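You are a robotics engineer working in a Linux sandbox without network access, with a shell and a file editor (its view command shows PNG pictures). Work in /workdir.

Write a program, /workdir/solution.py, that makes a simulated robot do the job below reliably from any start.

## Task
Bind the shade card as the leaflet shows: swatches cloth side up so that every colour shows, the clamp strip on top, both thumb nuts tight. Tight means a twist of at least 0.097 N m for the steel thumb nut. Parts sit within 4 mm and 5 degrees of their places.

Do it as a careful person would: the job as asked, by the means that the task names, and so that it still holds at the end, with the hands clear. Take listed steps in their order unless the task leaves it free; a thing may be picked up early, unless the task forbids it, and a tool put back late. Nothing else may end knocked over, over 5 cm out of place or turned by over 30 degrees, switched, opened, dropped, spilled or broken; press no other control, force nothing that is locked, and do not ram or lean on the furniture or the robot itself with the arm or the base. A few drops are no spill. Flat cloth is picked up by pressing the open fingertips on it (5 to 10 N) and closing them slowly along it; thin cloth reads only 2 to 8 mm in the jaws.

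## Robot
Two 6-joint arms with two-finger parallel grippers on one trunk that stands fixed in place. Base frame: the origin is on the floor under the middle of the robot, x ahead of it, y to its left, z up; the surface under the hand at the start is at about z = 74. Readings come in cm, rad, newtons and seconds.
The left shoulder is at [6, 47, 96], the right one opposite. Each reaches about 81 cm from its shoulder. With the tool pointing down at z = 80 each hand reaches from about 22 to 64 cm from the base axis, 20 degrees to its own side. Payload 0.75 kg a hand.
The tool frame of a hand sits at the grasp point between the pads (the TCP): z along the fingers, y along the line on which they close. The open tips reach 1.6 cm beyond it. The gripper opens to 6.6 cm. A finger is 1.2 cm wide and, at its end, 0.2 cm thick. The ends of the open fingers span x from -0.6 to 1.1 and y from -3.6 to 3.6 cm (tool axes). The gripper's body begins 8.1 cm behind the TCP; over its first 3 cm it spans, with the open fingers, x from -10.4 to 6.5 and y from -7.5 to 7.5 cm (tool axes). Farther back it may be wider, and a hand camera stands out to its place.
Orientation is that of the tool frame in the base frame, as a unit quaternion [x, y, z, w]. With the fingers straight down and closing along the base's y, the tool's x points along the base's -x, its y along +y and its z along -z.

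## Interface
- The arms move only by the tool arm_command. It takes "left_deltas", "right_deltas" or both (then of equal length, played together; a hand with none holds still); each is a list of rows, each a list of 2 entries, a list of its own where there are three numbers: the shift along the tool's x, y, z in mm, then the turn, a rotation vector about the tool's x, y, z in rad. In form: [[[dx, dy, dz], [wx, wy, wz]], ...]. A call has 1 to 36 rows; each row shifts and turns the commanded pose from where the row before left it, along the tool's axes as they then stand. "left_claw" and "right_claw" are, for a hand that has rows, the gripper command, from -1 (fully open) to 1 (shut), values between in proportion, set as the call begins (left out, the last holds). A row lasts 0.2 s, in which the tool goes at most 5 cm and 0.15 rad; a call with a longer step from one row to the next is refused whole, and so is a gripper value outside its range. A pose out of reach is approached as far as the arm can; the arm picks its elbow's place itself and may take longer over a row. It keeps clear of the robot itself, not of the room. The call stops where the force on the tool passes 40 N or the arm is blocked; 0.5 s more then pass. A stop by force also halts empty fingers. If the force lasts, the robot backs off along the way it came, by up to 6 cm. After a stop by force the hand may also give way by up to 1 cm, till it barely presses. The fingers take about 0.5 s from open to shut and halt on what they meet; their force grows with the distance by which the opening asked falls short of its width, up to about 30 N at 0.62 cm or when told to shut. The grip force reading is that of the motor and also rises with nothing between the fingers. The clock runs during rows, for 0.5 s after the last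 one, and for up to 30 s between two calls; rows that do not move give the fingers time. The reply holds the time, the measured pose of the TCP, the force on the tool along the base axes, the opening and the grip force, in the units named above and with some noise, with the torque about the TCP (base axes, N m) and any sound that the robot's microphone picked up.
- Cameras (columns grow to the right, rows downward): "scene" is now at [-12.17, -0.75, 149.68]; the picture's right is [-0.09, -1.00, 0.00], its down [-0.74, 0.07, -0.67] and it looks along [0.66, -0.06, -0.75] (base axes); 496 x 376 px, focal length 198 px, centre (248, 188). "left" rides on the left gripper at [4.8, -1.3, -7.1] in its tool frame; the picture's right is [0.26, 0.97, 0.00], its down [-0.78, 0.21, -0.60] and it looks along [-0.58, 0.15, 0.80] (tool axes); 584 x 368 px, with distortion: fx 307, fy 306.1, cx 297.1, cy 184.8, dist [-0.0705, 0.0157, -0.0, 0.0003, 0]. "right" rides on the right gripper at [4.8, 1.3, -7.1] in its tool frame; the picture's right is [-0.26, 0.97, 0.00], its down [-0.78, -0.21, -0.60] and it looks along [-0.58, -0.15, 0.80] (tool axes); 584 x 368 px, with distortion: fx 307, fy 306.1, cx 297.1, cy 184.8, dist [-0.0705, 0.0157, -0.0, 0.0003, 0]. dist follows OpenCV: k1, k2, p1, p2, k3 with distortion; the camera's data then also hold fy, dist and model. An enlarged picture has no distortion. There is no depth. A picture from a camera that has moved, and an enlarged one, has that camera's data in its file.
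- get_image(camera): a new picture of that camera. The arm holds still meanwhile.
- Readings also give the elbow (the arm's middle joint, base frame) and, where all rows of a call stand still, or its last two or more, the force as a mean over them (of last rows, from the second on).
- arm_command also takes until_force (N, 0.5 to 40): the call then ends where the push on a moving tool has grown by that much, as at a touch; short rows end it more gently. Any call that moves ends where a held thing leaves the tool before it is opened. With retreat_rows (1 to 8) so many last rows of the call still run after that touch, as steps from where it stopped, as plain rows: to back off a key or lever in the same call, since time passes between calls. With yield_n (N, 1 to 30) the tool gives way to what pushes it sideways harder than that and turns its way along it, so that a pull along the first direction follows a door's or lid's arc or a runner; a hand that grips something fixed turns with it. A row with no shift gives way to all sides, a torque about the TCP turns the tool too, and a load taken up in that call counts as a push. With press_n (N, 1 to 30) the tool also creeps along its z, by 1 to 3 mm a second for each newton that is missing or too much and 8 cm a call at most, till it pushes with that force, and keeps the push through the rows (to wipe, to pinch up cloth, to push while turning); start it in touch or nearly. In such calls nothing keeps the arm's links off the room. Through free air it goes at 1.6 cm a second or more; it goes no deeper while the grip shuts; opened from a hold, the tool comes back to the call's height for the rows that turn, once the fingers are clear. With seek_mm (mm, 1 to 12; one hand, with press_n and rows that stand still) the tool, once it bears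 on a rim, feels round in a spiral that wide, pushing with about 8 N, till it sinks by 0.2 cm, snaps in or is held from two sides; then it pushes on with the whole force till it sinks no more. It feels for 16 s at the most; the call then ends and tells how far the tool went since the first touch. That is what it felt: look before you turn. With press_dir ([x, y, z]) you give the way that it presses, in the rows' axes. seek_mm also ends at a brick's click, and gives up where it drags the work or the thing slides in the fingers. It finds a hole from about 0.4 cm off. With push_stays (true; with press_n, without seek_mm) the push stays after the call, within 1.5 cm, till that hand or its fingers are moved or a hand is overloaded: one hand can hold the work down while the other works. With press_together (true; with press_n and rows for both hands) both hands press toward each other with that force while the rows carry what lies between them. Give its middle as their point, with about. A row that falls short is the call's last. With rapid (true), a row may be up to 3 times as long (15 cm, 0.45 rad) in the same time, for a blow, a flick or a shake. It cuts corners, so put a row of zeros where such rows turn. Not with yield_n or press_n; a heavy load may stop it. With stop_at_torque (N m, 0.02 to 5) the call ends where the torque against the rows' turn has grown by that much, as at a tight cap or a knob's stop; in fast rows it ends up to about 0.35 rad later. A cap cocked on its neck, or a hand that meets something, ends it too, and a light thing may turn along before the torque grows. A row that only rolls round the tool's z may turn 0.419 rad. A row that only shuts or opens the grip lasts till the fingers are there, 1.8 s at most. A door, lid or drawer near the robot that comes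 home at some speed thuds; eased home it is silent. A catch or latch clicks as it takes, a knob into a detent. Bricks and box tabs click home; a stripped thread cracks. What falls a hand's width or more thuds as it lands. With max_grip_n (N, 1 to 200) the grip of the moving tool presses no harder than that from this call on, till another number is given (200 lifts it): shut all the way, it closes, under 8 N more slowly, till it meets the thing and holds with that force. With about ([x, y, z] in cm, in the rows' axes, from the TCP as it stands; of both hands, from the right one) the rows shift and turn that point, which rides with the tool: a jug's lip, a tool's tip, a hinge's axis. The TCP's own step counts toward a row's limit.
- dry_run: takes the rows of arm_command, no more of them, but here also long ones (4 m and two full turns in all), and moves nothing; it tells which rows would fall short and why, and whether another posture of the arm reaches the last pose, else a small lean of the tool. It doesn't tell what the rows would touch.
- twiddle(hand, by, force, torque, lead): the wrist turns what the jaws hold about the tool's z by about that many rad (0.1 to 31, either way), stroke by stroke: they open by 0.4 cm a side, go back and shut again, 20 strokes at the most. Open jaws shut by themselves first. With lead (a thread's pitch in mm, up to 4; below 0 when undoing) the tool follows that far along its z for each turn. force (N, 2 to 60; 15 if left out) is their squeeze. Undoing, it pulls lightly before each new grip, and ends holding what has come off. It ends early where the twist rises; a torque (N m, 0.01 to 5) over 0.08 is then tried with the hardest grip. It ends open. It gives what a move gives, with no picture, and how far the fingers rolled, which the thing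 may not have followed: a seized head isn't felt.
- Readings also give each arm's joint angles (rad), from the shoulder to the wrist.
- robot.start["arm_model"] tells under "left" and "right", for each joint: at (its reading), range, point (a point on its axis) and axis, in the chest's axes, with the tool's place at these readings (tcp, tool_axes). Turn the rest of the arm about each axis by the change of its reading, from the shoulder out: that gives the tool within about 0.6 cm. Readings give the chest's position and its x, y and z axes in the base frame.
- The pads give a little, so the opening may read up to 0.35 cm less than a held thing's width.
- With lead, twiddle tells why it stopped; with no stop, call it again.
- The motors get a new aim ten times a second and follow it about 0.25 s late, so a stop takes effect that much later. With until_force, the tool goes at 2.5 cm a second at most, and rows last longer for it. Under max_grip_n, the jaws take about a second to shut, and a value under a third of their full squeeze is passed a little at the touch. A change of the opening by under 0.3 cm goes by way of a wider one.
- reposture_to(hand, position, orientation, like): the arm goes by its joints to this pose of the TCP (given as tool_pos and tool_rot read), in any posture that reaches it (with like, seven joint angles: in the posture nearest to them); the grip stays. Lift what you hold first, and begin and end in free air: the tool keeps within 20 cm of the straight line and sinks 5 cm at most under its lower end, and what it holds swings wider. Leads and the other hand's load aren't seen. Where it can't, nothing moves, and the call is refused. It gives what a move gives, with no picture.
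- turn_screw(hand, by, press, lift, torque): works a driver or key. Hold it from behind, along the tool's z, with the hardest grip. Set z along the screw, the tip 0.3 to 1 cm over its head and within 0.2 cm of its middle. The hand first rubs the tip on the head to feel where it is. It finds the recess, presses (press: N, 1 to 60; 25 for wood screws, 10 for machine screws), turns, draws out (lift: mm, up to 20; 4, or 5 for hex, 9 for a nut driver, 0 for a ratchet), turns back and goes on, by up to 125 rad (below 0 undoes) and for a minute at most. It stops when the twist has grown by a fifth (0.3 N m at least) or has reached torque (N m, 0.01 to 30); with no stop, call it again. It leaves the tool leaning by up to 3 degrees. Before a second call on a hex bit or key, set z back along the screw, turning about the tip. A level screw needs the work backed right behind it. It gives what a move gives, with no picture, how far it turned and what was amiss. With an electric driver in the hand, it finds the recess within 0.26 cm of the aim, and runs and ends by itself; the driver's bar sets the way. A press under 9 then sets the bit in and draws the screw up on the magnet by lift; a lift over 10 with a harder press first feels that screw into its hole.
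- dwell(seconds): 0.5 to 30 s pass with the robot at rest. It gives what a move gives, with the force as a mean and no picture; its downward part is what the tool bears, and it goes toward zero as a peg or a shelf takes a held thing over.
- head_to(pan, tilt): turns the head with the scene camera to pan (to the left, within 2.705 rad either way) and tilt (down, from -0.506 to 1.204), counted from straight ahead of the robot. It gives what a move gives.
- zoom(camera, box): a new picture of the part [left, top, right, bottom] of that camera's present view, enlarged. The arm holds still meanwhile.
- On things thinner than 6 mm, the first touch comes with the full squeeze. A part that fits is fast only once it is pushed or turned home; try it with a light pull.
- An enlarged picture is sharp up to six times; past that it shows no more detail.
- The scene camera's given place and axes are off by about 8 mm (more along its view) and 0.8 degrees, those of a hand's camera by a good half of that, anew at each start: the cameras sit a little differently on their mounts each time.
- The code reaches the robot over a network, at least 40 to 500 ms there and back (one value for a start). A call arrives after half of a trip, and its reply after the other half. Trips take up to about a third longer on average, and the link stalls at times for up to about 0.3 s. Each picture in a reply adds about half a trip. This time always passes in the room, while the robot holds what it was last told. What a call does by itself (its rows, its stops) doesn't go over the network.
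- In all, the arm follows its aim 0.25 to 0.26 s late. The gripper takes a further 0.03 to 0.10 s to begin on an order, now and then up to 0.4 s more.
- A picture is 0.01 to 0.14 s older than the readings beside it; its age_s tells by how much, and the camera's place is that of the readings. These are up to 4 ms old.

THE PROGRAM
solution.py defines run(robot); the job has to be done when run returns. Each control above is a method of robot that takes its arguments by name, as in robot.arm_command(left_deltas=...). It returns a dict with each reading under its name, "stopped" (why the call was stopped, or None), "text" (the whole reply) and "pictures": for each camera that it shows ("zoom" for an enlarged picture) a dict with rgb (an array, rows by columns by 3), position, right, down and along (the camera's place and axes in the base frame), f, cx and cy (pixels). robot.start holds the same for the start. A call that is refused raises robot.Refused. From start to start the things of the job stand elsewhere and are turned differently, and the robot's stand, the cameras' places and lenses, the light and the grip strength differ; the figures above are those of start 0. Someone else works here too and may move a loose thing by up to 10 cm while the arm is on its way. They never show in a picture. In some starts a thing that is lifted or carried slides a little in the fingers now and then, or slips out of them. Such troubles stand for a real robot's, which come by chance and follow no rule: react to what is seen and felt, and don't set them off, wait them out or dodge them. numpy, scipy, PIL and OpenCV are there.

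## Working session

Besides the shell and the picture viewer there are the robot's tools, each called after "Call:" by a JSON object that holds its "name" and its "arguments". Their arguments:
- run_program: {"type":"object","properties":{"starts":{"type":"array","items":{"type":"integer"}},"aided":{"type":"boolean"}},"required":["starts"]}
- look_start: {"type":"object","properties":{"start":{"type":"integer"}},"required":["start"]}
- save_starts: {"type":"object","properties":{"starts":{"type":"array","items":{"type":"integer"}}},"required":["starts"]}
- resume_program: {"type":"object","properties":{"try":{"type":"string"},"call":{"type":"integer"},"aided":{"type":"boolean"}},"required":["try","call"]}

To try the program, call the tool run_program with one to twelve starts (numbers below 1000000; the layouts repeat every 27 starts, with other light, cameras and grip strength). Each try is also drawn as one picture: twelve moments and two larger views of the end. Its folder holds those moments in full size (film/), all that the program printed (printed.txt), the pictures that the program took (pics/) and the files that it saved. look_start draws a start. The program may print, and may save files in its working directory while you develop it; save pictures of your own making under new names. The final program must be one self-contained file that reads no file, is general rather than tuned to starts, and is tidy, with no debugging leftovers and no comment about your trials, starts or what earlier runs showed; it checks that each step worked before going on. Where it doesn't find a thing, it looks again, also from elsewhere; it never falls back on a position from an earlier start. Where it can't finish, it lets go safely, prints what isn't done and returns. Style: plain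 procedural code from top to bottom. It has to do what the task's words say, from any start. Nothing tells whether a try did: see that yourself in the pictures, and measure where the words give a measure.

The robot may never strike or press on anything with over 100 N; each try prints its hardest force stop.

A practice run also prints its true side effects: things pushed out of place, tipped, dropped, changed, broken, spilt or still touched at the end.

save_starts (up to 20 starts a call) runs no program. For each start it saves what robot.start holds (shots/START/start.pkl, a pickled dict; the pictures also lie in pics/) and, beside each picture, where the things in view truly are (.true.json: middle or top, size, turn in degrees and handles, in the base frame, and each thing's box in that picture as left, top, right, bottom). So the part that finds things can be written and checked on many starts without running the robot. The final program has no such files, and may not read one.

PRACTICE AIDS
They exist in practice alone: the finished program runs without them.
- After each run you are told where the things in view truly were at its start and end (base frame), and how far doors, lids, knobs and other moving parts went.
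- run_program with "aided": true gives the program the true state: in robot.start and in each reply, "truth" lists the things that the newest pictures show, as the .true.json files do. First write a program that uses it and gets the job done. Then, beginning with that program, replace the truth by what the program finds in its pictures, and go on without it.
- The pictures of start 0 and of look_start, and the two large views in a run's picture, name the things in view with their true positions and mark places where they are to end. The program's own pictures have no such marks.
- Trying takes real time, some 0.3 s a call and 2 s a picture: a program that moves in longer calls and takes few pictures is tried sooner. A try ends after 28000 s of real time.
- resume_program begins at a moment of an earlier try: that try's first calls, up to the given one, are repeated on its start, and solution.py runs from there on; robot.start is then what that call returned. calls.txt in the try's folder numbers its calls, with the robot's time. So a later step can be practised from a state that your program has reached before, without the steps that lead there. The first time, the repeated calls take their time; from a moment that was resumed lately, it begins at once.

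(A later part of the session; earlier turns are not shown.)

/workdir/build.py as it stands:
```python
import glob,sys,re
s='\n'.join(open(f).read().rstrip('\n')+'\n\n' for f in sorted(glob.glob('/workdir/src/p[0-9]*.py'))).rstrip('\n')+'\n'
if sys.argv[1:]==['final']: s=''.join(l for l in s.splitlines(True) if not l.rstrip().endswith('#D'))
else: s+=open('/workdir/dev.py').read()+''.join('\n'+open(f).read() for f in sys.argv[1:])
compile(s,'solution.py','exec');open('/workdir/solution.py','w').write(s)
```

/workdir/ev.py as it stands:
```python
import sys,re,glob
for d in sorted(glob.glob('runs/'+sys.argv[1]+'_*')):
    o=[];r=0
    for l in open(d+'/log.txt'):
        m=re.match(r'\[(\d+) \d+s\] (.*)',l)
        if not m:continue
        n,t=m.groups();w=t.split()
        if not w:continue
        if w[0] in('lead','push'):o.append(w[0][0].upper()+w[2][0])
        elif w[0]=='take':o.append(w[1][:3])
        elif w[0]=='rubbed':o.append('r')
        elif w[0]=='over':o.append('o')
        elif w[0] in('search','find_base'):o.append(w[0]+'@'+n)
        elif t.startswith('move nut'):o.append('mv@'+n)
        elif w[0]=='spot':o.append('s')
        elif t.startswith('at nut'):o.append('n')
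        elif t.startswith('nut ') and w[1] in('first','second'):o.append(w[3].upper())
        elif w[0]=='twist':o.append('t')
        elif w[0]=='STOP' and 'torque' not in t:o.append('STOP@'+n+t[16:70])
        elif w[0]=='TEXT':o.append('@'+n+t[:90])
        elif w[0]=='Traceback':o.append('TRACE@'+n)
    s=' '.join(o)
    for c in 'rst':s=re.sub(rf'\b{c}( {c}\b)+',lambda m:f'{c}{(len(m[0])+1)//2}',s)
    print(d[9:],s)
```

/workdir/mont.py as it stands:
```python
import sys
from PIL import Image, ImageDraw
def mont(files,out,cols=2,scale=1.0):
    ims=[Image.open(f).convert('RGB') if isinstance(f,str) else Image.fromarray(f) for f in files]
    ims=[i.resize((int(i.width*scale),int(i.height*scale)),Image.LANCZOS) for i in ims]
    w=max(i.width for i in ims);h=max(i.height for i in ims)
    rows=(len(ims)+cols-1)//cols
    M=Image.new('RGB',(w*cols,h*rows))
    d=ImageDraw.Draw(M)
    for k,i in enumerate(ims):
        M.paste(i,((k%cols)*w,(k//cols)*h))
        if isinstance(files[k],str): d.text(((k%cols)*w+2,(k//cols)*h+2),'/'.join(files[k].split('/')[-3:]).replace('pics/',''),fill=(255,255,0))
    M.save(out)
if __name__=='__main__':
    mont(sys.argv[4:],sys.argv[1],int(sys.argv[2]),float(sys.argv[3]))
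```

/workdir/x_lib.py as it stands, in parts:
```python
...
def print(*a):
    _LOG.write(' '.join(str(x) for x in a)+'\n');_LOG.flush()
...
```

View /workdir/runs/036_start239/film.png

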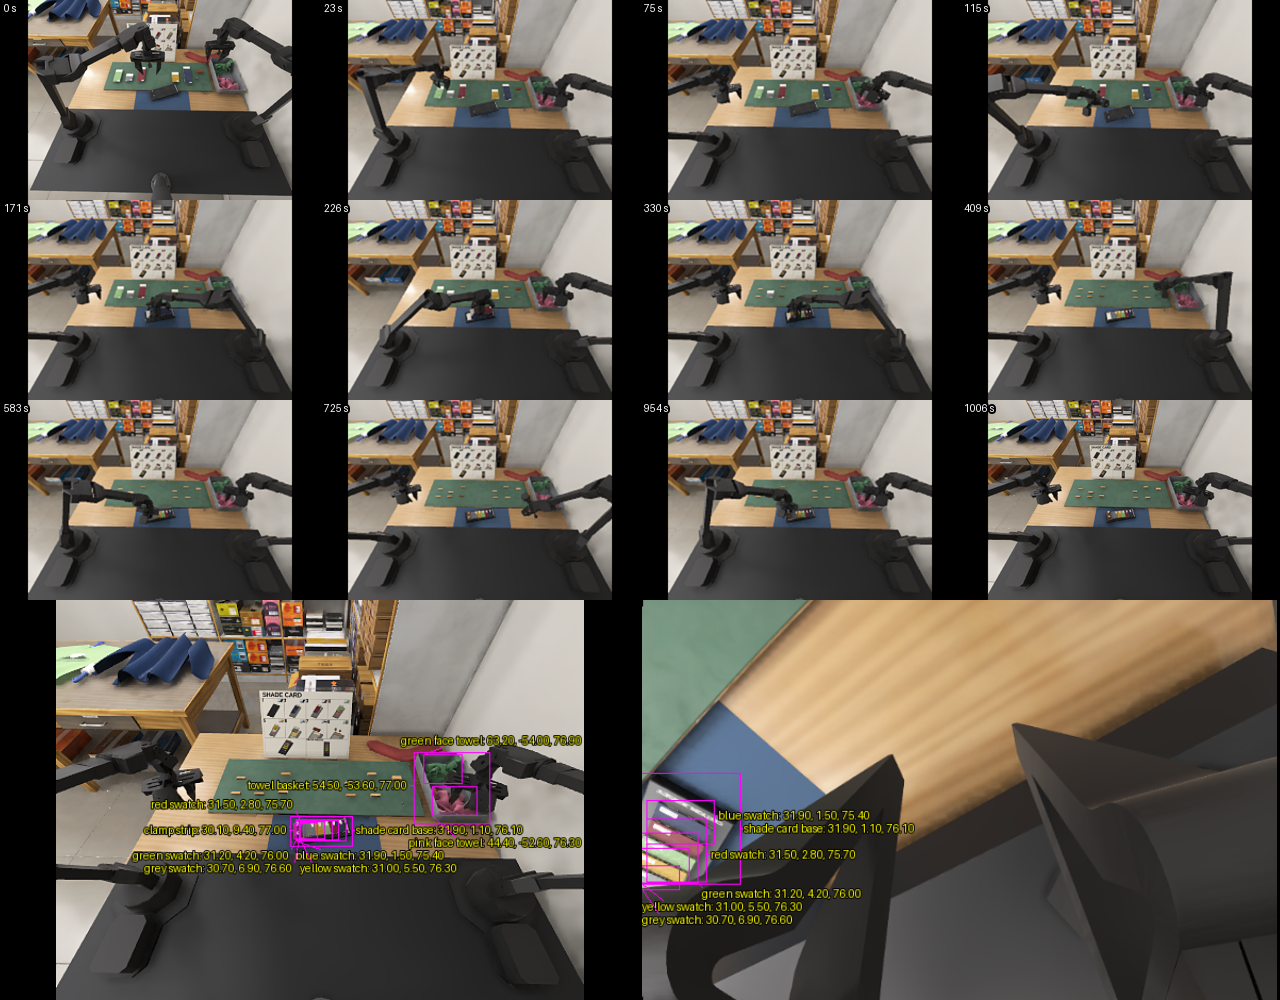

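```bash
cd /workdir && python mont.py m.png 4 0.55 $(for d in runs/036_*; do ls $d/pics/*.png | tail -1; done) >/dev/null; for d in runs/036_*; do echo -n "${d#*start} "; ls $d/pics | grep png | tail -n +17 | sed -E 's/.*_scene.png/S/; s/.*_left.png/l/; s/.*_right.png/r/; s/.*_zoom.png/z/' | tr -d '\n'; echo; done; awk '{print $4}' runs/036_start241/calls.txt | sort | uniq -c; awk 'NF>4' runs/036_start241/calls.txt | head; cat runs/036_start241/printed.txt; ls runs/036_start241/film
```

```text
235 zzzzzrrrrrzzrlllzzllllzzlrrrzzrlllzzlrrrzzrrrrrrrrzzrrzzrrrzzrrrrzzrzzzzzzzzzzzzzzzzzzzzzzzzzzz
236 zzzzzlllrrrzzrlllzzllllzzlrrrzzrlllzzlrrrzzrzzzzzzzzzzzzzzzzzzzzzzzzzzzzz
237 zzzzzllllrrrzzrlllzzllllzzlrrrzzrlllzzlrrrzzrzzzzzzzzzzzzzzzzzzzzzzzzz
238 zzzzzllllrrrzzrlllzzllllzzlrrrzzrlllzzlrrrzzrzzzzzzzzzzzzzzzzzzzzzzzzz
239 zzzzzlllrrrzzrlllzzllllzzlrrrzzrlllzzlrrrzzrzzzzzzzzzzzzzzzzzzzzzzzzzzzzzz
240 zzzzzzzlllzzzlllrrrzzrlllzzllllzzlrrrzzrlllzzlrrrzzrzzzzzzzzzzzzzzzzzzzzzzzzzz
241 zzzzzlllzzzllrrrzzrlllzzllllzzlrrrzzrlllzzlrrrzzrzzzzzzzzzzzzzzzzzzzzzzzzzzzz
242 zzzzzlllrrrzzrlllzzllllzzlrrrzzrlllzzlrrrzzrzzzzzzzzzzzzzzzzzzzzzzzzzz
243 zzzzzlllllrrrzzrlllzlzzllllzzlrrrzzrlllzzlrrzzrrrrzzrrrrrrrrzzrzzzzzzzzzzzzzzzzzzzzzzzzzzz
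244 zzzzzzzllllrrrzzrlllzzllllzzlrrrzzrlllzzlrrrzzrrrrzzrrrrrrzzrzzzzzzzzzzzzzzzzzzzzzzzzzzzzzzzz
245 zzzzzllllrrrzzrllzzlllzzllllzzlrrrzzrlllzzlrrrzzrzzzzzzzzzzzzzzzzzzzzzzzzzzzzzzzz
247 zzzzzrrrrrrrzzrlllzzllllzzlrrrzzrlllzzlrrrzzrzzzzzzzzzzzzzzzzzzzzzzzzzzz
    359 arm_command
     40 get_image
      1 head_to
      5 reposture_to
     50 zoom
The shade card is bound and both nuts are tight.
00_0s.png
01_23s.png
02_74s.png
03_112s.png
04_170s.png
05_223s.png
06_327s.png
07_415s.png
08_571s.png
09_722s.png
10_955s.png
11_1048s.png
```

View /workdir/m.png

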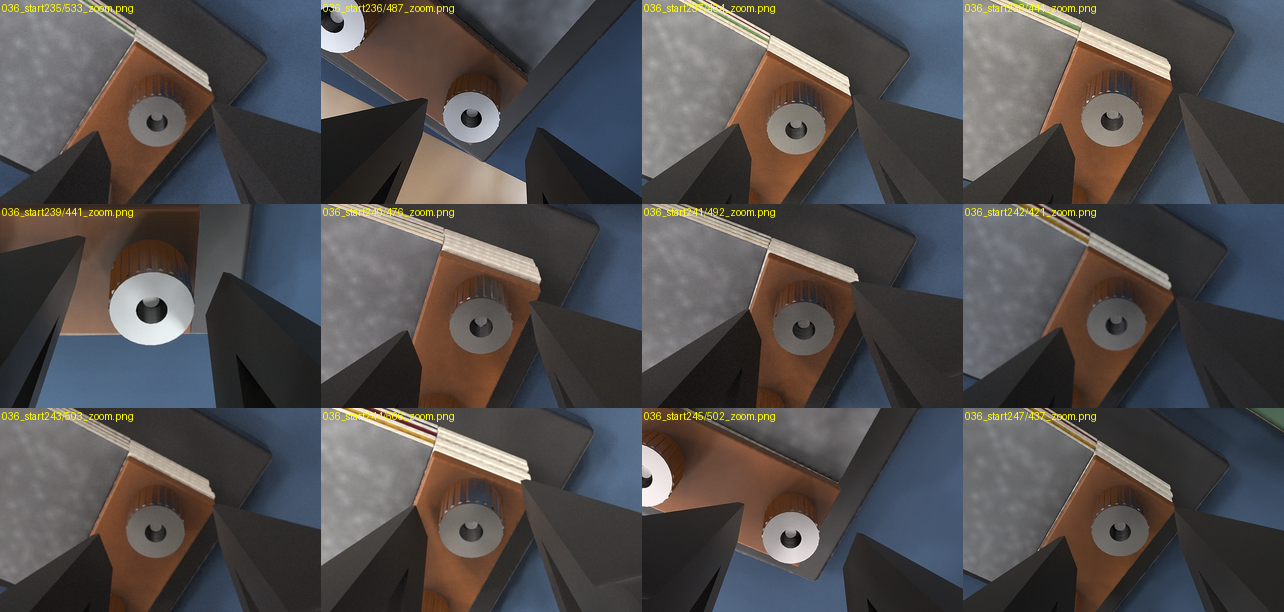

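```bash
cd /workdir && python mont.py m.png 4 0.55 $(ls runs/036_start239/pics/*.png | tail -12) >/dev/null
```

```text
(no output)
```

View /workdir/m.png

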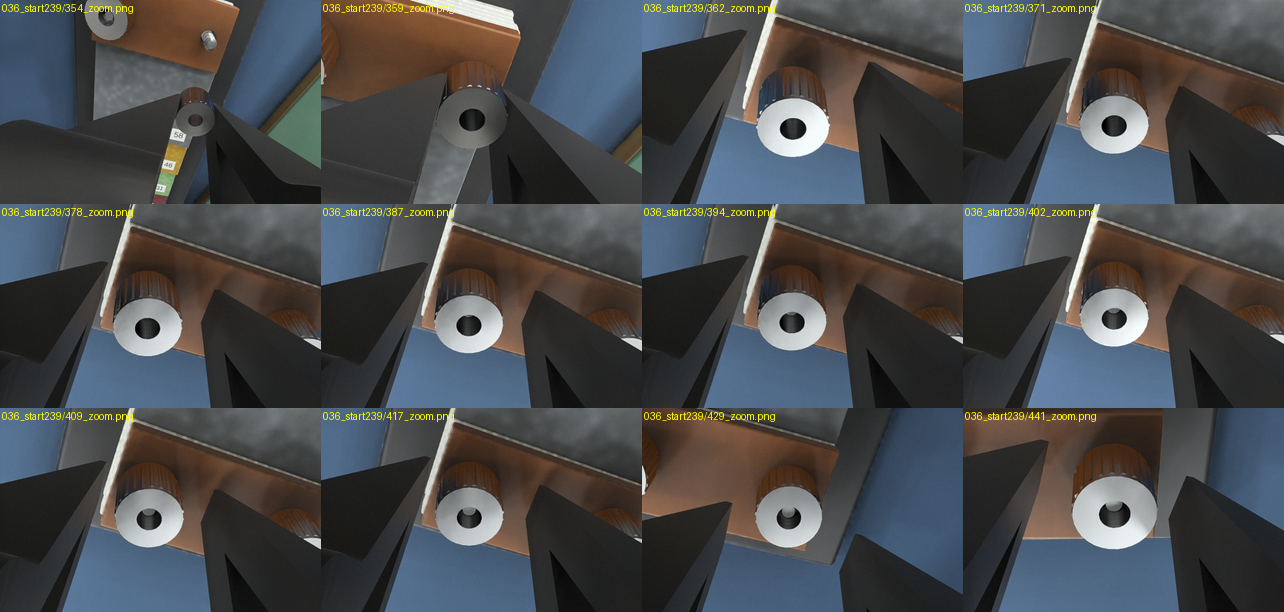

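```bash
cd /workdir; python build.py; md5sum final_036.py
```

```text
dc24b62c3ffc238c3c90649e2e45b6e4  final_036.py
```

Call:
{"name": "run_program", "arguments": {"starts": [241,235,243,244], "aided": true}}

```text
start 241: the program ran to its end; ended at 1017 s after 443 calls; force stops 0; side effects: none; picture: runs/037_start241/film.png
truly, at the start (base frame, cm): shade card base middle [50.0, 4.3, 77.3], turned -105.0 degrees; blue swatch middle [54.4, -19.7, 76.6], turned -90.0 degrees; red swatch middle [54.5, 19.8, 76.6], turned -90.0 degrees; green swatch middle [52.6, 39.8, 76.6], turned -90.0 degrees; yellow swatch middle [51.4, -9.2, 76.6], turned -90.0 degrees; grey swatch middle [50.5, 29.8, 76.6], turned -90.0 degrees; clamp strip middle [58.4, -30.7, 76.6], turned -90.0 degrees; steel thumb nut middle [59.2, -25.4, 75.9], turned 168.0 degrees; steel thumb nut middle [53.2, -32.8, 75.9], turned -180.0 degrees; swatch board middle [54.5, 5.3, 75.2], turned -90.0 degrees; pink face towel middle [44.4, -52.6, 76.3], its own corners [[52.6, -52.9, 75.7], [50.3, -60.5, 74.7], [46.8, -62.8, 75.8], [36.8, -45.2, 81.9]], 38% lying open
truly, at the end (base frame, cm): shade card base middle [31.2, -2.3, 76.1], turned 170.0 degrees; blue swatch middle [31.2, -2.6, 75.4], turned 170.0 degrees; red swatch middle [30.9, -4.0, 75.7], turned 170.0 degrees; green swatch middle [30.7, -5.4, 76.0], turned 170.0 degrees; yellow swatch middle [30.4, -6.7, 76.3], turned 170.0 degrees; grey swatch middle [30.2, -8.1, 76.6], turned 170.0 degrees; clamp strip middle [29.8, -10.6, 77.0], turned 169.0 degrees; steel thumb nut middle [27.8, -10.2, 78.0], turned 152.0 degrees; steel thumb nut middle [31.7, -10.9, 78.0], turned -141.0 degrees; pink face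 towel middle [44.4, -52.6, 76.3], its own corners [[52.6, -52.9, 75.7], [50.3, -60.5, 74.7], [46.8, -62.8, 75.8], [36.8, -45.2, 81.9]], 38% lying open; towel basket middle [54.5, -53.6, 77.0], turned -90.0 degrees; green face towel middle [63.2, -53.9, 76.9], its own corners [[57.7, -46.2, 75.7], [62.2, -53.4, 74.7], [71.9, -62.7, 79.5], [63.5, -44.5, 76.9]], 29% lying open
The shade card is bound and both nuts are tight.

start 235: the program ran to its end; ended at 1163 s after 428 calls; force stops 0; side effects: none; picture: runs/037_start235/film.png
truly, at the start (base frame, cm): shade card base middle [37.2, 13.3, 77.1], turned 170.0 degrees; blue swatch middle [54.2, -19.3, 76.6], turned -90.0 degrees; red swatch middle [54.4, 20.2, 76.6], turned -90.0 degrees; green swatch middle [52.4, 40.2, 76.6], turned -90.0 degrees; yellow swatch middle [51.3, -8.8, 76.6], turned -90.0 degrees; grey swatch middle [50.4, 30.2, 76.6], turned -90.0 degrees; clamp strip middle [58.2, -30.3, 76.6], turned -90.0 degrees; steel thumb nut middle [65.7, -35.9, 75.9], turned -178.0 degrees; steel thumb nut middle [47.0, -26.2, 75.9], turned 178.0 degrees; swatch board middle [54.3, 5.7, 75.2], turned -90.0 degrees
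truly, at the end (base frame, cm): shade card base middle [28.9, -3.3, 76.1], turned 170.0 degrees; blue swatch middle [28.8, -3.6, 75.4], turned 170.0 degrees; red swatch middle [28.6, -5.0, 75.7], turned 170.0 degrees; green swatch middle [28.3, -6.4, 76.0], turned 170.0 degrees; yellow swatch middle [28.1, -7.7, 76.3], turned 170.0 degrees; grey swatch middle [27.8, -9.1, 76.6], turned 170.0 degrees; clamp strip middle [27.4, -11.5, 77.0], turned 170.0 degrees; steel thumb nut middle [25.4, -11.2, 78.0], turned -60.0 degrees; steel thumb nut middle [29.4, -11.9, 78.0], turned -135.0 degrees; pink face towel middle [44.4, -52.6, 76.3], its own corners [[52.6, -52.9, 75.7], [50.3, -60.5, 74.7], [46.9, -62.7, 75.8], [36.8, -45.1, 81.9]], 38% lying open; towel basket middle [54.5, -53.6, 77.0], turned -90.0 degrees; green face towel middle [63.2, -53.9, 76.9], its own corners [[57.7, -46.1, 75.7], [62.2, -53.4, 74.7], [71.9, -62.7, 79.5], [63.5, -44.5, 76.9]], 29% lying open
The shade card is bound and both nuts are tight.

start 243: the program ran to its end; ended at 1096 s after 437 calls; force stops 0; side effects: none; picture: runs/037_start243/film.png
truly, at the start (base frame, cm): shade card base middle [55.0, 3.0, 77.3], turned -90.0 degrees; blue swatch middle [55.0, -22.0, 76.6], turned -90.0 degrees; red swatch middle [55.0, 17.5, 76.6], turned -90.0 degrees; green swatch middle [53.0, 37.5, 76.6], turned -90.0 degrees; yellow swatch middle [52.0, -11.5, 76.6], turned -90.0 degrees; grey swatch middle [51.0, 27.5, 76.6], turned -90.0 degrees; clamp strip middle [59.0, -33.0, 76.6], turned -90.0 degrees; steel thumb nut middle [66.1, -35.1, 75.9], turned 132.0 degrees; steel thumb nut middle [42.5, -21.1, 75.9], turned -129.0 degrees; swatch board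 middle [55.0, 3.0, 75.2], turned -90.0 degrees; pink face towel middle [44.4, -52.6, 76.3], its own corners [[52.6, -52.9, 75.7], [50.3, -60.5, 74.7], [46.9, -62.7, 75.8], [36.8, -45.1, 81.9]], 38% lying open
truly, at the end (base frame, cm): shade card base middle [30.7, -3.9, 76.1], turned 176.0 degrees; blue swatch middle [30.7, -4.2, 75.4], turned 176.0 degrees; red swatch middle [30.7, -5.6, 75.7], turned 176.0 degrees; green swatch middle [30.6, -7.0, 76.0], turned 176.0 degrees; yellow swatch middle [30.5, -8.4, 76.3], turned 176.0 degrees; grey swatch middle [30.4, -9.8, 76.6], turned 176.0 degrees; clamp strip middle [30.2, -12.3, 77.0], turned 175.0 degrees; steel thumb nut middle [28.2, -12.2, 78.0], turned -180.0 degrees; steel thumb nut middle [32.2, -12.4, 78.0], turned 68.0 degrees; pink face towel middle [44.4, -52.6, 76.3], its own corners [[52.6, -52.9, 75.7], [50.3, -60.5, 74.7], [46.9, -62.7, 75.8], [36.8, -45.1, 81.9]], 38% lying open; towel basket middle [54.5, -53.6, 77.0], turned -90.0 degrees; green face towel middle [63.2, -53.9, 76.9], its own corners [[57.7, -46.2, 75.7], [62.2, -53.4, 74.7], [71.9, -62.7, 79.5], [63.5, -44.5, 76.9]], 29% lying open
The shade card is bound and both nuts are tight.

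start 244: the program ran to its end; ended at 1060 s after 407 calls; force stops 0; side effects: none; picture: runs/037_start244/film.png
truly, at the start (base frame, cm): shade card base middle [55.0, 3.0, 77.3], turned -90.0 degrees; blue swatch middle [55.0, -22.0, 76.6], turned -90.0 degrees; red swatch middle [55.0, 17.5, 76.6], turned -90.0 degrees; green swatch middle [53.0, 37.5, 76.6], turned -90.0 degrees; yellow swatch middle [52.0, -11.5, 76.6], turned -90.0 degrees; grey swatch middle [51.0, 27.5, 76.6], turned -90.0 degrees; clamp strip middle [59.0, -33.0, 76.6], turned -90.0 degrees; steel thumb nut middle [52.2, -5.9, 75.9], turned 19.0 degrees; steel thumb nut middle [47.2, -38.3, 75.9], turned 151.0 degrees; swatch board middle [55.0, 3.0, 75.2], turned -90.0 degrees; pink face towel middle [44.4, -52.6, 76.3], its own corners [[52.6, -52.9, 75.7], [50.3, -60.6, 74.7], [46.8, -62.8, 75.8], [36.8, -45.2, 81.9]], 38% lying open; towel basket middle [54.5, -53.6, 77.0], turned -90.0 degrees; green face towel middle [63.2, -54.0, 76.9], its own corners [[57.7, -46.2, 75.7], [62.2, -53.4, 74.7], [71.9, -62.7, 79.5], [63.5, -44.5, 76.9]], 29% lying open
truly, at the end (base frame, cm): shade card base middle [30.2, -1.5, 76.1], turned 171.0 degrees; blue swatch middle [30.2, -1.8, 75.4], turned 172.0 degrees; red swatch middle [30.0, -3.2, 75.7], turned 172.0 degrees; green swatch middle [29.8, -4.5, 76.0], turned 172.0 degrees; yellow swatch middle [29.6, -5.9, 76.3], turned 172.0 degrees; grey swatch middle [29.4, -7.3, 76.6], turned 172.0 degrees; clamp strip middle [29.0, -9.8, 77.0], turned 171.0 degrees; steel thumb nut middle [30.9, -10.1, 78.0], turned -45.0 degrees; steel thumb nut middle [27.0, -9.5, 78.0], turned -151.0 degrees; pink face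 towel middle [44.4, -52.6, 76.3], its own corners [[52.6, -52.9, 75.7], [50.3, -60.6, 74.7], [46.8, -62.8, 75.8], [36.8, -45.2, 81.9]], 38% lying open; towel basket middle [54.5, -53.6, 77.0], turned -90.0 degrees; green face towel middle [63.2, -54.0, 76.9], its own corners [[57.7, -46.2, 75.7], [62.2, -53.4, 74.7], [71.9, -62.7, 79.5], [63.5, -44.5, 76.9]], 29% lying open
The shade card is bound and both nuts are tight.
```

```bash
cd /workdir && cp final_036.py solution.py; python ev.py 037; sed -n 25,100p runs/036_start241/calls.txt | awk '{printf "%s:%s:%s ", $1, $2, substr($4,1,3)}'; echo; echo; sed -n 25,100p runs/037_start241/calls.txt | awk '{printf "%s:%s:%s ", $1, $2, substr($4,1,3)}'; echo; sed -n 44,75p runs/037_start241/log.txt | cut -c1-200
```

```text
start235 find_base@33 Lr blu o red o r2 gre o r yel o gre o str o n o r SEATED t5 mv@277 n n n o r n o SEATED t2 SEATED t6
start241 find_base@33 Ll Ll Ll blu o red o r2 gre o yel yel o gre o r str o n o SEATED t10 n o SEATED t3 SEATED t10
start243 find_base@33 Ll Ll Ll Ll blu o r red o r2 gre o r2 yel o gre o r str o n o SEATED t3 mv@333 n n o SEATED t7 SEATED t2
start244 find_base@33 mv@37 n Ll Ll Ll blu o red o r gre o r yel o gre o r2 str o n o SEATED t5 n o SEATED t4 SEATED t10
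25:60.5:arm 26:60.6:get 27:65.4:arm 28:65.5:get 29:73.6:arm 30:75.2:arm 31:77.1:zoo 32:77.3:zoo 33:77.6:zoo 34:77.8:zoo 35:77.9:zoo 36:85.3:arm 37:85.4:get 38:91.9:arm 39:94.1:arm 40:95.9:arm 41:102.1:arm 42:103.1:arm 43:104.5:arm 44:105.9:arm 45:112.2:arm 46:112.2:get 47:121.5:arm 48:123.7:arm 49:125.5:arm 50:133.4:arm 51:136.9:arm 52:137.9:arm 53:139.3:arm 54:140.7:arm 55:141.9:arm 56:142.8:rep 57:148.6:arm 58:148.7:get 59:154.2:arm 60:154.3:zoo 61:154.4:zoo 62:154.7:zoo 63:160.8:arm 64:160.9:get 65:170.1:arm 66:172.3:arm 67:174.1:arm 68:182.0:arm 69:186.4:arm 70:187.4:arm 71:188.8:arm 72:190.2:arm 73:195.8:arm 74:195.9:get 75:201.6:arm 76:207.8:arm 77:207.9:get 78:210.1:arm 79:210.2:get 80:211.8:arm 81:213.4:arm 82:214.8:arm 83:216.8:arm 84:222.6:arm 85:222.7:get 86:222.9:zoo 87:225.5:arm 88:226.9:arm 89:228.3:arm 90:230.9:arm 91:234.1:arm 92:236.1:arm 93:237.5:arm 94:239.3:arm 95:239.4:zoo 96:239.6:get 97:245.6:arm 98:251.8:arm 99:251.9:get 100:254.0:arm 

25:60.7:arm 26:60.8:get 27:65.7:arm 28:66.0:get 29:73.8:arm 30:75.5:arm 31:77.5:zoo 32:77.7:zoo 33:77.9:zoo 34:78.2:zoo 35:78.3:zoo 36:85.6:arm 37:85.7:get 38:92.3:arm 39:94.5:arm 40:96.3:arm 41:102.5:arm 42:103.5:arm 43:104.9:arm 44:106.3:arm 45:112.6:arm 46:112.7:get 47:123.3:arm 48:124.5:arm 49:126.8:arm 50:128.6:arm 51:136.4:arm 52:141.6:arm 53:142.6:arm 54:144.0:arm 55:145.4:arm 56:152.3:arm 57:152.4:get 58:160.6:arm 59:165.1:arm 60:167.3:arm 61:169.1:arm 62:173.7:arm 63:174.7:arm 64:176.1:arm 65:177.5:arm 66:180.9:arm 67:181.0:get 68:189.2:arm 69:192.4:arm 70:198.7:arm 71:198.8:get 72:200.9:arm 73:201.0:get 74:202.7:arm 75:204.3:arm 76:206.3:arm 77:212.2:arm 78:212.2:get 79:212.4:zoo 80:215.0:arm 81:216.4:arm 82:217.8:arm 83:219.2:arm 84:220.7:arm 85:223.7:arm 86:226.7:arm 87:228.7:arm 88:230.5:arm 89:232.3:arm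 90:232.4:zoo 91:232.7:get 92:239.0:arm 93:245.2:arm 94:245.3:get 95:247.7:arm 96:247.8:get 97:249.2:arm 98:250.9:arm 99:252.7:arm 100:254.5:arm 
[35 76s] guess second nut 0.86 [ 59.73 -26.    76.2 ]
[35 76s] MARK cal
[37 86s] base candidate [57.84  1.79 76.4 ] h-15.0 t0.0 True 0.96 [ 0.04 -0.14  0.   -0.    0.    0.35]
[37 86s] see_base left 0.91
[37 86s] base [57.84  1.79 76.4 ] h-14.6 t0.0 err [-0.28 -0.39  0.   -0.    0.    0.35]
[37 86s] lead 0.56 left [58.29  3.8  78.73] h125.4 t148.0 14 of 40 [46.48  3.57 76.7 ] h-14.6 t0.0
[41 102s] moved base [47.48  5.97 78.94] cmd- [-0.04 -0.86  1.84] F [5.0, -3.4, -4.8] w 0.44 29.30
[46 113s] base candidate [47.42  3.88 76.4 ] h-2.6 t0.0 True 0.80 [ 0.08 -0.04  0.01 -0.01  0.02 -0.9 ]
[46 113s] base candidate [47.83  4.18 77.45] h-2.7 t6.3 True 0.59 [-0.44 -0.29  0.    0.    0.01 -0.58]
[46 113s] see_base left 0.77
[46 113s] base [47.42  3.88 76.4 ] h-3.5 t0.0 err [-0.43 -0.36  0.   -0.01  0.02  0.45]
[46 113s] lead 0.31 left [47.33  1.88 78.74] h176.5 t162.0 30 of 39 [ 32.61 -12.83  76.1 ] h-66.8 t0.0
[52 142s] moved base [ 32.35 -13.01  78.32] cmd- [-1.3  -1.31  2.45] F [9.1, -9.3, -0.1] w 0.51 28.80
[57 152s] base candidate [ 34.13 -13.22  75.2 ] h-82.2 t0.0 True 0.71 [0.36 0.29 0.   0.   0.   0.39]
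[57 152s] base candidate [ 34.57 -12.97  75.97] h-82.2 t6.5 True 0.92 [ 0.21 -0.1   0.   -0.    0.    0.92]
[57 152s] see_base left 0.85
[57 152s] base [ 34.57 -12.97  75.97] h-81.3 t6.5 err [ 0.13 -0.23  0.77  6.42 -0.92  0.74]
[57 152s] lead 0.35 left [ 32.31 -12.94  77.94] h-83.4 t160.0 10 of 10 [ 29.99 -10.65  75.55] h-94.2 t0.6
[62 174s] moved base [ 27.91 -10.05  77.24] cmd- [ 0.38 -0.78  2.56] F [2.3, -4.3, -2.1] w 0.48 29.20
[67 181s] base candidate [ 29.91 -10.53  75.2 ] h-97.2 t0.0 True 0.98 [ 0.23 -0.1   0.01  0.    0.03 -0.58]
[67 181s] see_base left 0.91
[67 181s] base [ 29.91 -10.53  75.2 ] h-97.8 t0.0 err [ 0.17 -0.39  0.    0.    0.03  0.19]
[67 181s] take blue 0.00 right [ 61.45 -20.2   77.41] h0.5 t152.0
[71 199s] see_card blue 0.95 1 [ 0.1  -0.17  0.03 -0.   -0.58 -0.19]
[73 201s] see_card blue 1.00 1 [ 0.07  0.04 -0.03  0.22  0.1  -0.02]
[75 204s] at grasp [-0.05  0.04  0.04 -0.3  -0.04 -0.08]
[79 212s] in hand 0.93 [-0.07  0.   -0.01 -0.59  0.1  -0.21]
[79 212s] tips [0.83 0.8 ] [-0.01  0.56  0.24 -0.   -0.03  0.19]
[84 221s] over [ 0.    0.06  3.8   0.07  0.03 -0.09]
[85 224s] down 0 [ 0.01  0.01 -0.05  0.06  0.05 -0.  ] 0.35
[86 227s] down 0 [-0.06  0.03  0.13  0.1   0.13  0.17] 0.58
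[90 232s] tips [0.48 0.63] [-0.04 -0.01 -0.04  0.    0.   -0.27]
```

```bash
cd /workdir && ls src; grep -n "stopped" src/*.py | cut -c1-170
```

```text
p1_base.py
p2_arm.py
p3_vision.py
p4_survey.py
p5_nutvision.py
p6_tow.py
p7_cards.py
p8_nuts.py
p9_run.py
src/p2_arm.py:80:    """Play commanded tool poses, one a row. Returns why the arm stopped, or None."""
src/p2_arm.py:98:        if reply["stopped"] or "out of reach" in reply["text"] or norm(lag[:3]) > 5 or norm(lag[3:]) > 0.15:
src/p2_arm.py:101:            return reply["stopped"] or "the tool fell short"
src/p6_tow.py:169:    stopped = travel(hand, route[0] @ hold @ shift(z=-3.5), width=width) or glide(hand, route[0] @ hold, step=0.8)
src/p6_tow.py:170:    if stopped or not (pushing or 0.1 < grip(hand, 0) < 1.7):
```

```bash
cd /workdir && sed -n 60,135p src/p2_arm.py; sed -n 150,235p src/p6_tow.py; cat > solution.py <<'EOF'
def run(robot):
    print(robot.start["text"][:900])
    robot.get_image(camera="left")
    robot.zoom(camera="scene", box=[150, 150, 350, 300])
EOF
```

```text
    elbow, pitch = 30.6 * np.sin(q[1] + 0.196), q[1] + q[2]
    s, c = np.sin(pitch), np.cos(pitch)
    sag = np.array([0, -0.57 * elbow - 14.4 * s,
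                    -6.6 * s - 3.75 * (s * np.cos(q[4]) + c * np.cos(q[3]) * np.sin(q[4])),
                    8.0 * s * np.sin(q[3]) * np.sin(q[4]),
                    -4.1 * (c * np.sin(q[4]) + s * np.cos(q[3]) * np.cos(q[4])), 0])
    friction = np.array([2.4, 6.8 + 0.51 * abs(sag[1]), 6.4, 2.4, 3.6, 2.5])
    return (sag + way * friction) / 1000


# ---------------------------------------------------------------- moving

def call(control, **arguments):
    reply = getattr(S["robot"], control)(**arguments)
    if "time" in reply:
        S["reading"] = reply
    return reply


def send(hand, commands, width=None, **options):
    """Play commanded tool poses, one a row. Returns why the arm stopped, or None."""
    rows, last = [], S["command"][hand]
    for T in commands:
        step = to_vector(inv(last) @ T)
        count = int(max(norm(step[:3]) / 4.9, norm(step[3:]) / (0.149 if norm(step[:5]) > 1e-9 else 0.41))) + 1
        rows += [between(last, T, (i + 1) / count) for i in range(count)]
        last = T
    if width is not None:
        options[hand + "_claw"] = float(np.clip(1 - 2 * width / OPEN, -1, 1))
    for first in range(0, len(rows), 36):
        deltas = []
        for T in rows[first:first + 36]:
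            step = to_vector(inv(S["command"][hand]) @ T)
            deltas.append([(10 * step[:3]).round(7).tolist(), step[3:].round(8).tolist()])
            S["command"][hand] = T
        reply = call("arm_command", **{hand + "_deltas": deltas}, **options)
        reached = forward(hand, read_angles(hand))
        lag = to_vector(inv(reached) @ S["command"][hand])
        if reply["stopped"] or "out of reach" in reply["text"] or norm(lag[:3]) > 5 or norm(lag[3:]) > 0.15:
            S["command"][hand] = reached
            S["adrift"].add(hand)
            return reply["stopped"] or "the tool fell short"
    return None


def follow(hand, path, rest=2, **options):
    """Take the tool through true poses, leading each joint by its sag and friction."""
    commands, last, way = [], read_angles(hand), np.zeros(6)
    for T in path:
        q = motor_angles(hand, T)
        moving = abs(q - last) > (0.0007, 0.001, 0.0012, 0.002, 0.002, 0.003)
        way, last = np.where(moving, np.sign(q - last), way), np.where(moving, q, last)
        commands.append(forward(hand, q + lead(q, way) + S["trim"][hand]))
    commands += commands[-1:] * rest + [forward(hand, q + lead(q, 0) + S["trim"][hand])]
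    return send(hand, commands, **options)


def straight(A, B, step):
    v = to_vector(inv(A) @ B)
    count = int(max(norm(v[:3]) / step, norm(v[3:]) / min(0.12, 0.1 * step))) + 1
    return [between(A, B, (i + 1) / count) for i in range(count)]


def glide(hand, *poses, step=1.5, **options):
    """Go in straight lines through the poses, by at most step cm a row."""
    path = [tool(hand)]
    for T in poses:
        path += straight(path[-1], T, step)
    return follow(hand, path[1:], **options)


def settle(hand, T, within=0.08, tries=4):
    """Bring the tool to T in free air, learning how much the commands are off."""
    for _ in range(tries):
        if norm((tool(hand)[:3, 3] - T[:3, 3]) * (1, 1, 0.5)) < within or glide(hand, T, step=0.8):
            return
        return True, route, min(filter(None, options), key=lambda option: max(tightness(option[2], 0, ["base"]), 0.5),
                                default=None)
    best = (np.inf, [], None)
    for cost, way, side in ways:
        if cost < best[0]:
            stretch = 14 if base[0, 3] > 50 else 30
            route = with_heights(base, way if len(way) <= stretch + 8 else way[:stretch])
            height = max(1.8, stack_height() + 1.45)
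            firm, farthest = ([shift(0, side * HOLE_Y, z) @ posture @ shift(-0.2, 0, -out) for posture in postures]
                              for z, out in ((height, 0.5), (max(height, 2.5), 1.0)))
            option = choose_hold(route, firm, 3) or choose_hold(route[:9], farthest, 3)
            if option:
                best = min(best, (cost + 10 * option[0], way + push_route(way[-1]), option), key=lambda b: b[0])
    return False, best[1], best[2]


def move_base(pushing, hand, hold, route):
    """Push the base with shut fingers, or lead it by a post."""
    width = 0.3 if pushing else 3
    stopped = travel(hand, route[0] @ hold @ shift(z=-3.5), width=width) or glide(hand, route[0] @ hold, step=0.8)
    if stopped or not (pushing or 0.1 < grip(hand, 0) < 1.7):
        S["missed"].append(route[0] @ hold)
    else:
        follow(hand, [T for A, B in zip(route, route[1:]) for T in straight(A @ hold, B @ hold, 0.8)])
        S["things"]["base"] = min(route[:len(route) - 3 * pushing], key=lambda T: norm((T @ hold - tool(hand))[:2, 3]))
    rep(hand, "moved base")  #D
    if not pushing:
        glide(hand, tool(hand), rest=0)
        grip(hand, width)
    glide(hand, shift(z=2) @ tool(hand) @ shift(z=-2), rest=0)


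def bring_base_near():
    """The upright hand does not reach far over the board, so the base is moved onto the table before it."""
    for _ in range(20):
        base, hand = S["things"]["base"], S["base seen by"]
        if workable(base) and hand:
            return
        pushing, sweep, option = (False, [], None) if workable(base) else plan_base_move(base)
        if option is None and hand:
            break
        if option is None or option[1] != hand:
            if not clear_nuts_off(sweep):
                see_base(option[1] if option else nearest_hand(base[:3, 3]))
        elif not clear_nuts_off(sweep):
            log("push" if pushing else "lead", *option[:3], len(option[4]), "of", len(sweep), option[4][-1])  #D
            move_base(pushing, hand, *option[3:])
            see_base(hand)
    give_up("the base cannot be brought within reach")
```

Call:
{"name": "resume_program", "arguments": {"try": "036_start241", "call": 55}}

```text
start 241: the program ran to its end; ended at 142 s after 2 calls; force stops 1, the hardest at 40 N; side effects: none; picture: runs/038_start241/film.png
truly, at the start (base frame, cm): shade card base middle [50.0, 4.3, 77.3], turned -105.0 degrees; blue swatch middle [54.4, -19.7, 76.6], turned -90.0 degrees; red swatch middle [54.5, 19.8, 76.6], turned -90.0 degrees; green swatch middle [52.6, 39.8, 76.6], turned -90.0 degrees; yellow swatch middle [51.4, -9.2, 76.6], turned -90.0 degrees; grey swatch middle [50.5, 29.8, 76.6], turned -90.0 degrees; clamp strip middle [58.4, -30.7, 76.6], turned -90.0 degrees; steel thumb nut middle [59.2, -25.4, 75.9], turned 168.0 degrees; steel thumb nut middle [53.2, -32.8, 75.9], turned -180.0 degrees; swatch board middle [54.5, 5.3, 75.2], turned -90.0 degrees; pink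 face towel middle [44.4, -52.6, 76.3], its own corners [[52.6, -52.9, 75.7], [50.3, -60.5, 74.7], [46.8, -62.8, 75.8], [36.8, -45.2, 81.9]], 38% lying open
truly, at the end (base frame, cm): shade card base middle [41.2, 2.7, 77.3], turned -163.0 degrees; blue swatch middle [54.4, -19.7, 76.6], turned -90.0 degrees; red swatch middle [54.5, 19.8, 76.6], turned -90.0 degrees; green swatch middle [52.6, 39.8, 76.6], turned -90.0 degrees; yellow swatch middle [51.1, -9.7, 76.6], turned -81.0 degrees; grey swatch middle [50.5, 29.8, 76.6], turned -90.0 degrees; clamp strip middle [58.4, -30.7, 76.6], turned -90.0 degrees; steel thumb nut middle [59.2, -25.4, 75.9], turned 168.0 degrees; steel thumb nut middle [53.2, -32.8, 75.9], turned -180.0 degrees; swatch board middle [54.5, 5.3, 75.2], turned -90.0 degrees; pink face towel middle [44.4, -52.6, 76.3], its own corners [[52.6, -52.9, 75.7], [50.3, -60.5, 74.7], [46.8, -62.8, 75.8], [36.8, -45.2, 81.9]], 38% lying open; towel basket middle [54.5, -53.6, 77.0], turned -90.0 degrees; green face towel middle [63.2, -53.9, 76.9], its own corners [[57.7, -46.2, 75.7], [62.2, -53.4, 74.7], [71.9, -62.7, 79.5], [63.5, -44.5, 76.9]], 29% lying open; shade card leaflet middle [82.9, -0.1, 87.3], turned -91.0 degrees
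time: 141.9
left_tool_pos: [42.05, -6.59, 88.13]
left_tool_rot: [0.615, 0.768, -0.082, 0.159]
left_force: [-6.6, 10.8, -4.0]
left_wrist_torque: [-0.17, -0.09, -0.05]
left_grip_width: 2.96
left_gripper_force: 0.1
left_joint angles: [0.958, 0.939, 0.0, 0.702, 0.073, 1.148, -0.41]
left_elbow: [21.89, 24.31, 108.89]
right_tool_pos: [30.03, -42.08, 95.27]
right_tool_rot: [0.985, -0.173, 0.003, 0.0]
right_force: [-0.5, 0.9, -0.4]
right_wrist_torque: [0.04, 0.03, 0.02]
right_grip_width: 6.6
right_gripper_force: 0.1
right_joint angles: [0.204, -0.307, 0.0, 2.26, -0.002, 1.183, -2.59]
right_elbow: [2.69, -47.7, 126.39]
left joints allow a turn about the tool's z of: [2.618, -3.316]
chest position: [0.0, -0.0, 95.99]
chest axes: [[1.0, 0.0, 0.0], [0.0, 1.0, 0.0], [0.0, 0.0, 1.0]]
head pan, tilt: [0.002, 0.901]
stops so far: 1, the hardest at 40 N
```

Call:
{"name": "resume_program", "arguments": {"try": "036_start241", "call": 51}}

```text
start 241: the program ran to its end; ended at 137 s after 2 calls; force stops 1, the hardest at 40 N; side effects: sc base is still touched; picture: runs/039_start241/film.png
truly, at the start (base frame, cm): shade card base middle [50.0, 4.3, 77.3], turned -105.0 degrees; blue swatch middle [54.4, -19.7, 76.6], turned -90.0 degrees; red swatch middle [54.5, 19.8, 76.6], turned -90.0 degrees; green swatch middle [52.6, 39.8, 76.6], turned -90.0 degrees; yellow swatch middle [51.4, -9.2, 76.6], turned -90.0 degrees; grey swatch middle [50.5, 29.8, 76.6], turned -90.0 degrees; clamp strip middle [58.4, -30.7, 76.6], turned -90.0 degrees; steel thumb nut middle [59.2, -25.4, 75.9], turned 168.0 degrees; steel thumb nut middle [53.2, -32.8, 75.9], turned -180.0 degrees; swatch board middle [54.5, 5.3, 75.2], turned -90.0 degrees; pink face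 towel middle [44.4, -52.6, 76.3], its own corners [[52.6, -52.9, 75.7], [50.3, -60.5, 74.7], [46.8, -62.8, 75.8], [36.8, -45.2, 81.9]], 38% lying open
truly, at the end (base frame, cm): shade card base middle [41.1, 2.7, 77.3], turned -163.0 degrees; blue swatch middle [54.4, -19.7, 76.6], turned -90.0 degrees; red swatch middle [54.5, 19.8, 76.6], turned -90.0 degrees; green swatch middle [52.6, 39.8, 76.6], turned -90.0 degrees; yellow swatch middle [51.0, -9.7, 76.6], turned -81.0 degrees; clamp strip middle [58.4, -30.7, 76.6], turned -90.0 degrees; steel thumb nut middle [59.2, -25.4, 75.9], turned 168.0 degrees; steel thumb nut middle [53.2, -32.8, 75.9], turned -180.0 degrees; swatch board middle [54.5, 5.3, 75.2], turned -90.0 degrees; pink face towel middle [44.4, -52.6, 76.3], its own corners [[52.6, -52.9, 75.7], [50.3, -60.5, 74.7], [46.8, -62.8, 75.8], [36.8, -45.2, 81.9]], 38% lying open; towel basket middle [54.5, -53.6, 77.0], turned -90.0 degrees; green face towel middle [63.2, -53.9, 76.9], its own corners [[57.7, -46.2, 75.7], [62.2, -53.4, 74.7], [71.9, -62.7, 79.5], [63.5, -44.5, 76.9]], 29% lying open; shade card leaflet middle [82.9, -0.1, 87.3], turned -91.0 degrees
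time: 136.9
left_tool_pos: [41.59, -6.43, 78.7]
left_tool_rot: [0.62, 0.772, -0.072, 0.124]
left_force: [13.8, -19.0, 3.3]
left_wrist_torque: [0.3, 0.34, -0.13]
left_grip_width: 0.48
left_gripper_force: 29.2
left_joint angles: [0.962, 1.094, 0.0, 0.698, 0.079, 1.072, -0.421]
left_elbow: [22.79, 22.91, 104.49]
right_tool_pos: [30.03, -42.08, 95.27]
right_tool_rot: [0.985, -0.173, 0.003, 0.0]
right_force: [-0.4, 1.0, -0.5]
right_wrist_torque: [0.04, 0.04, 0.02]
right_grip_width: 6.6
right_gripper_force: 0.1
right_joint angles: [0.204, -0.307, 0.0, 2.26, -0.002, 1.183, -2.59]
right_elbow: [2.69, -47.7, 126.39]
left joints allow a turn about the tool's z of: [2.618, -3.491]
chest position: [-0.01, -0.0, 95.99]
chest axes: [[1.0, -0.0001, 0.0001], [0.0001, 1.0, 0.0], [-0.0001, 0.0, 1.0]]
head pan, tilt: [0.002, 0.901]
stops so far: 1, the hardest at 40 N
stopped in row 15 (left hand): the for
```

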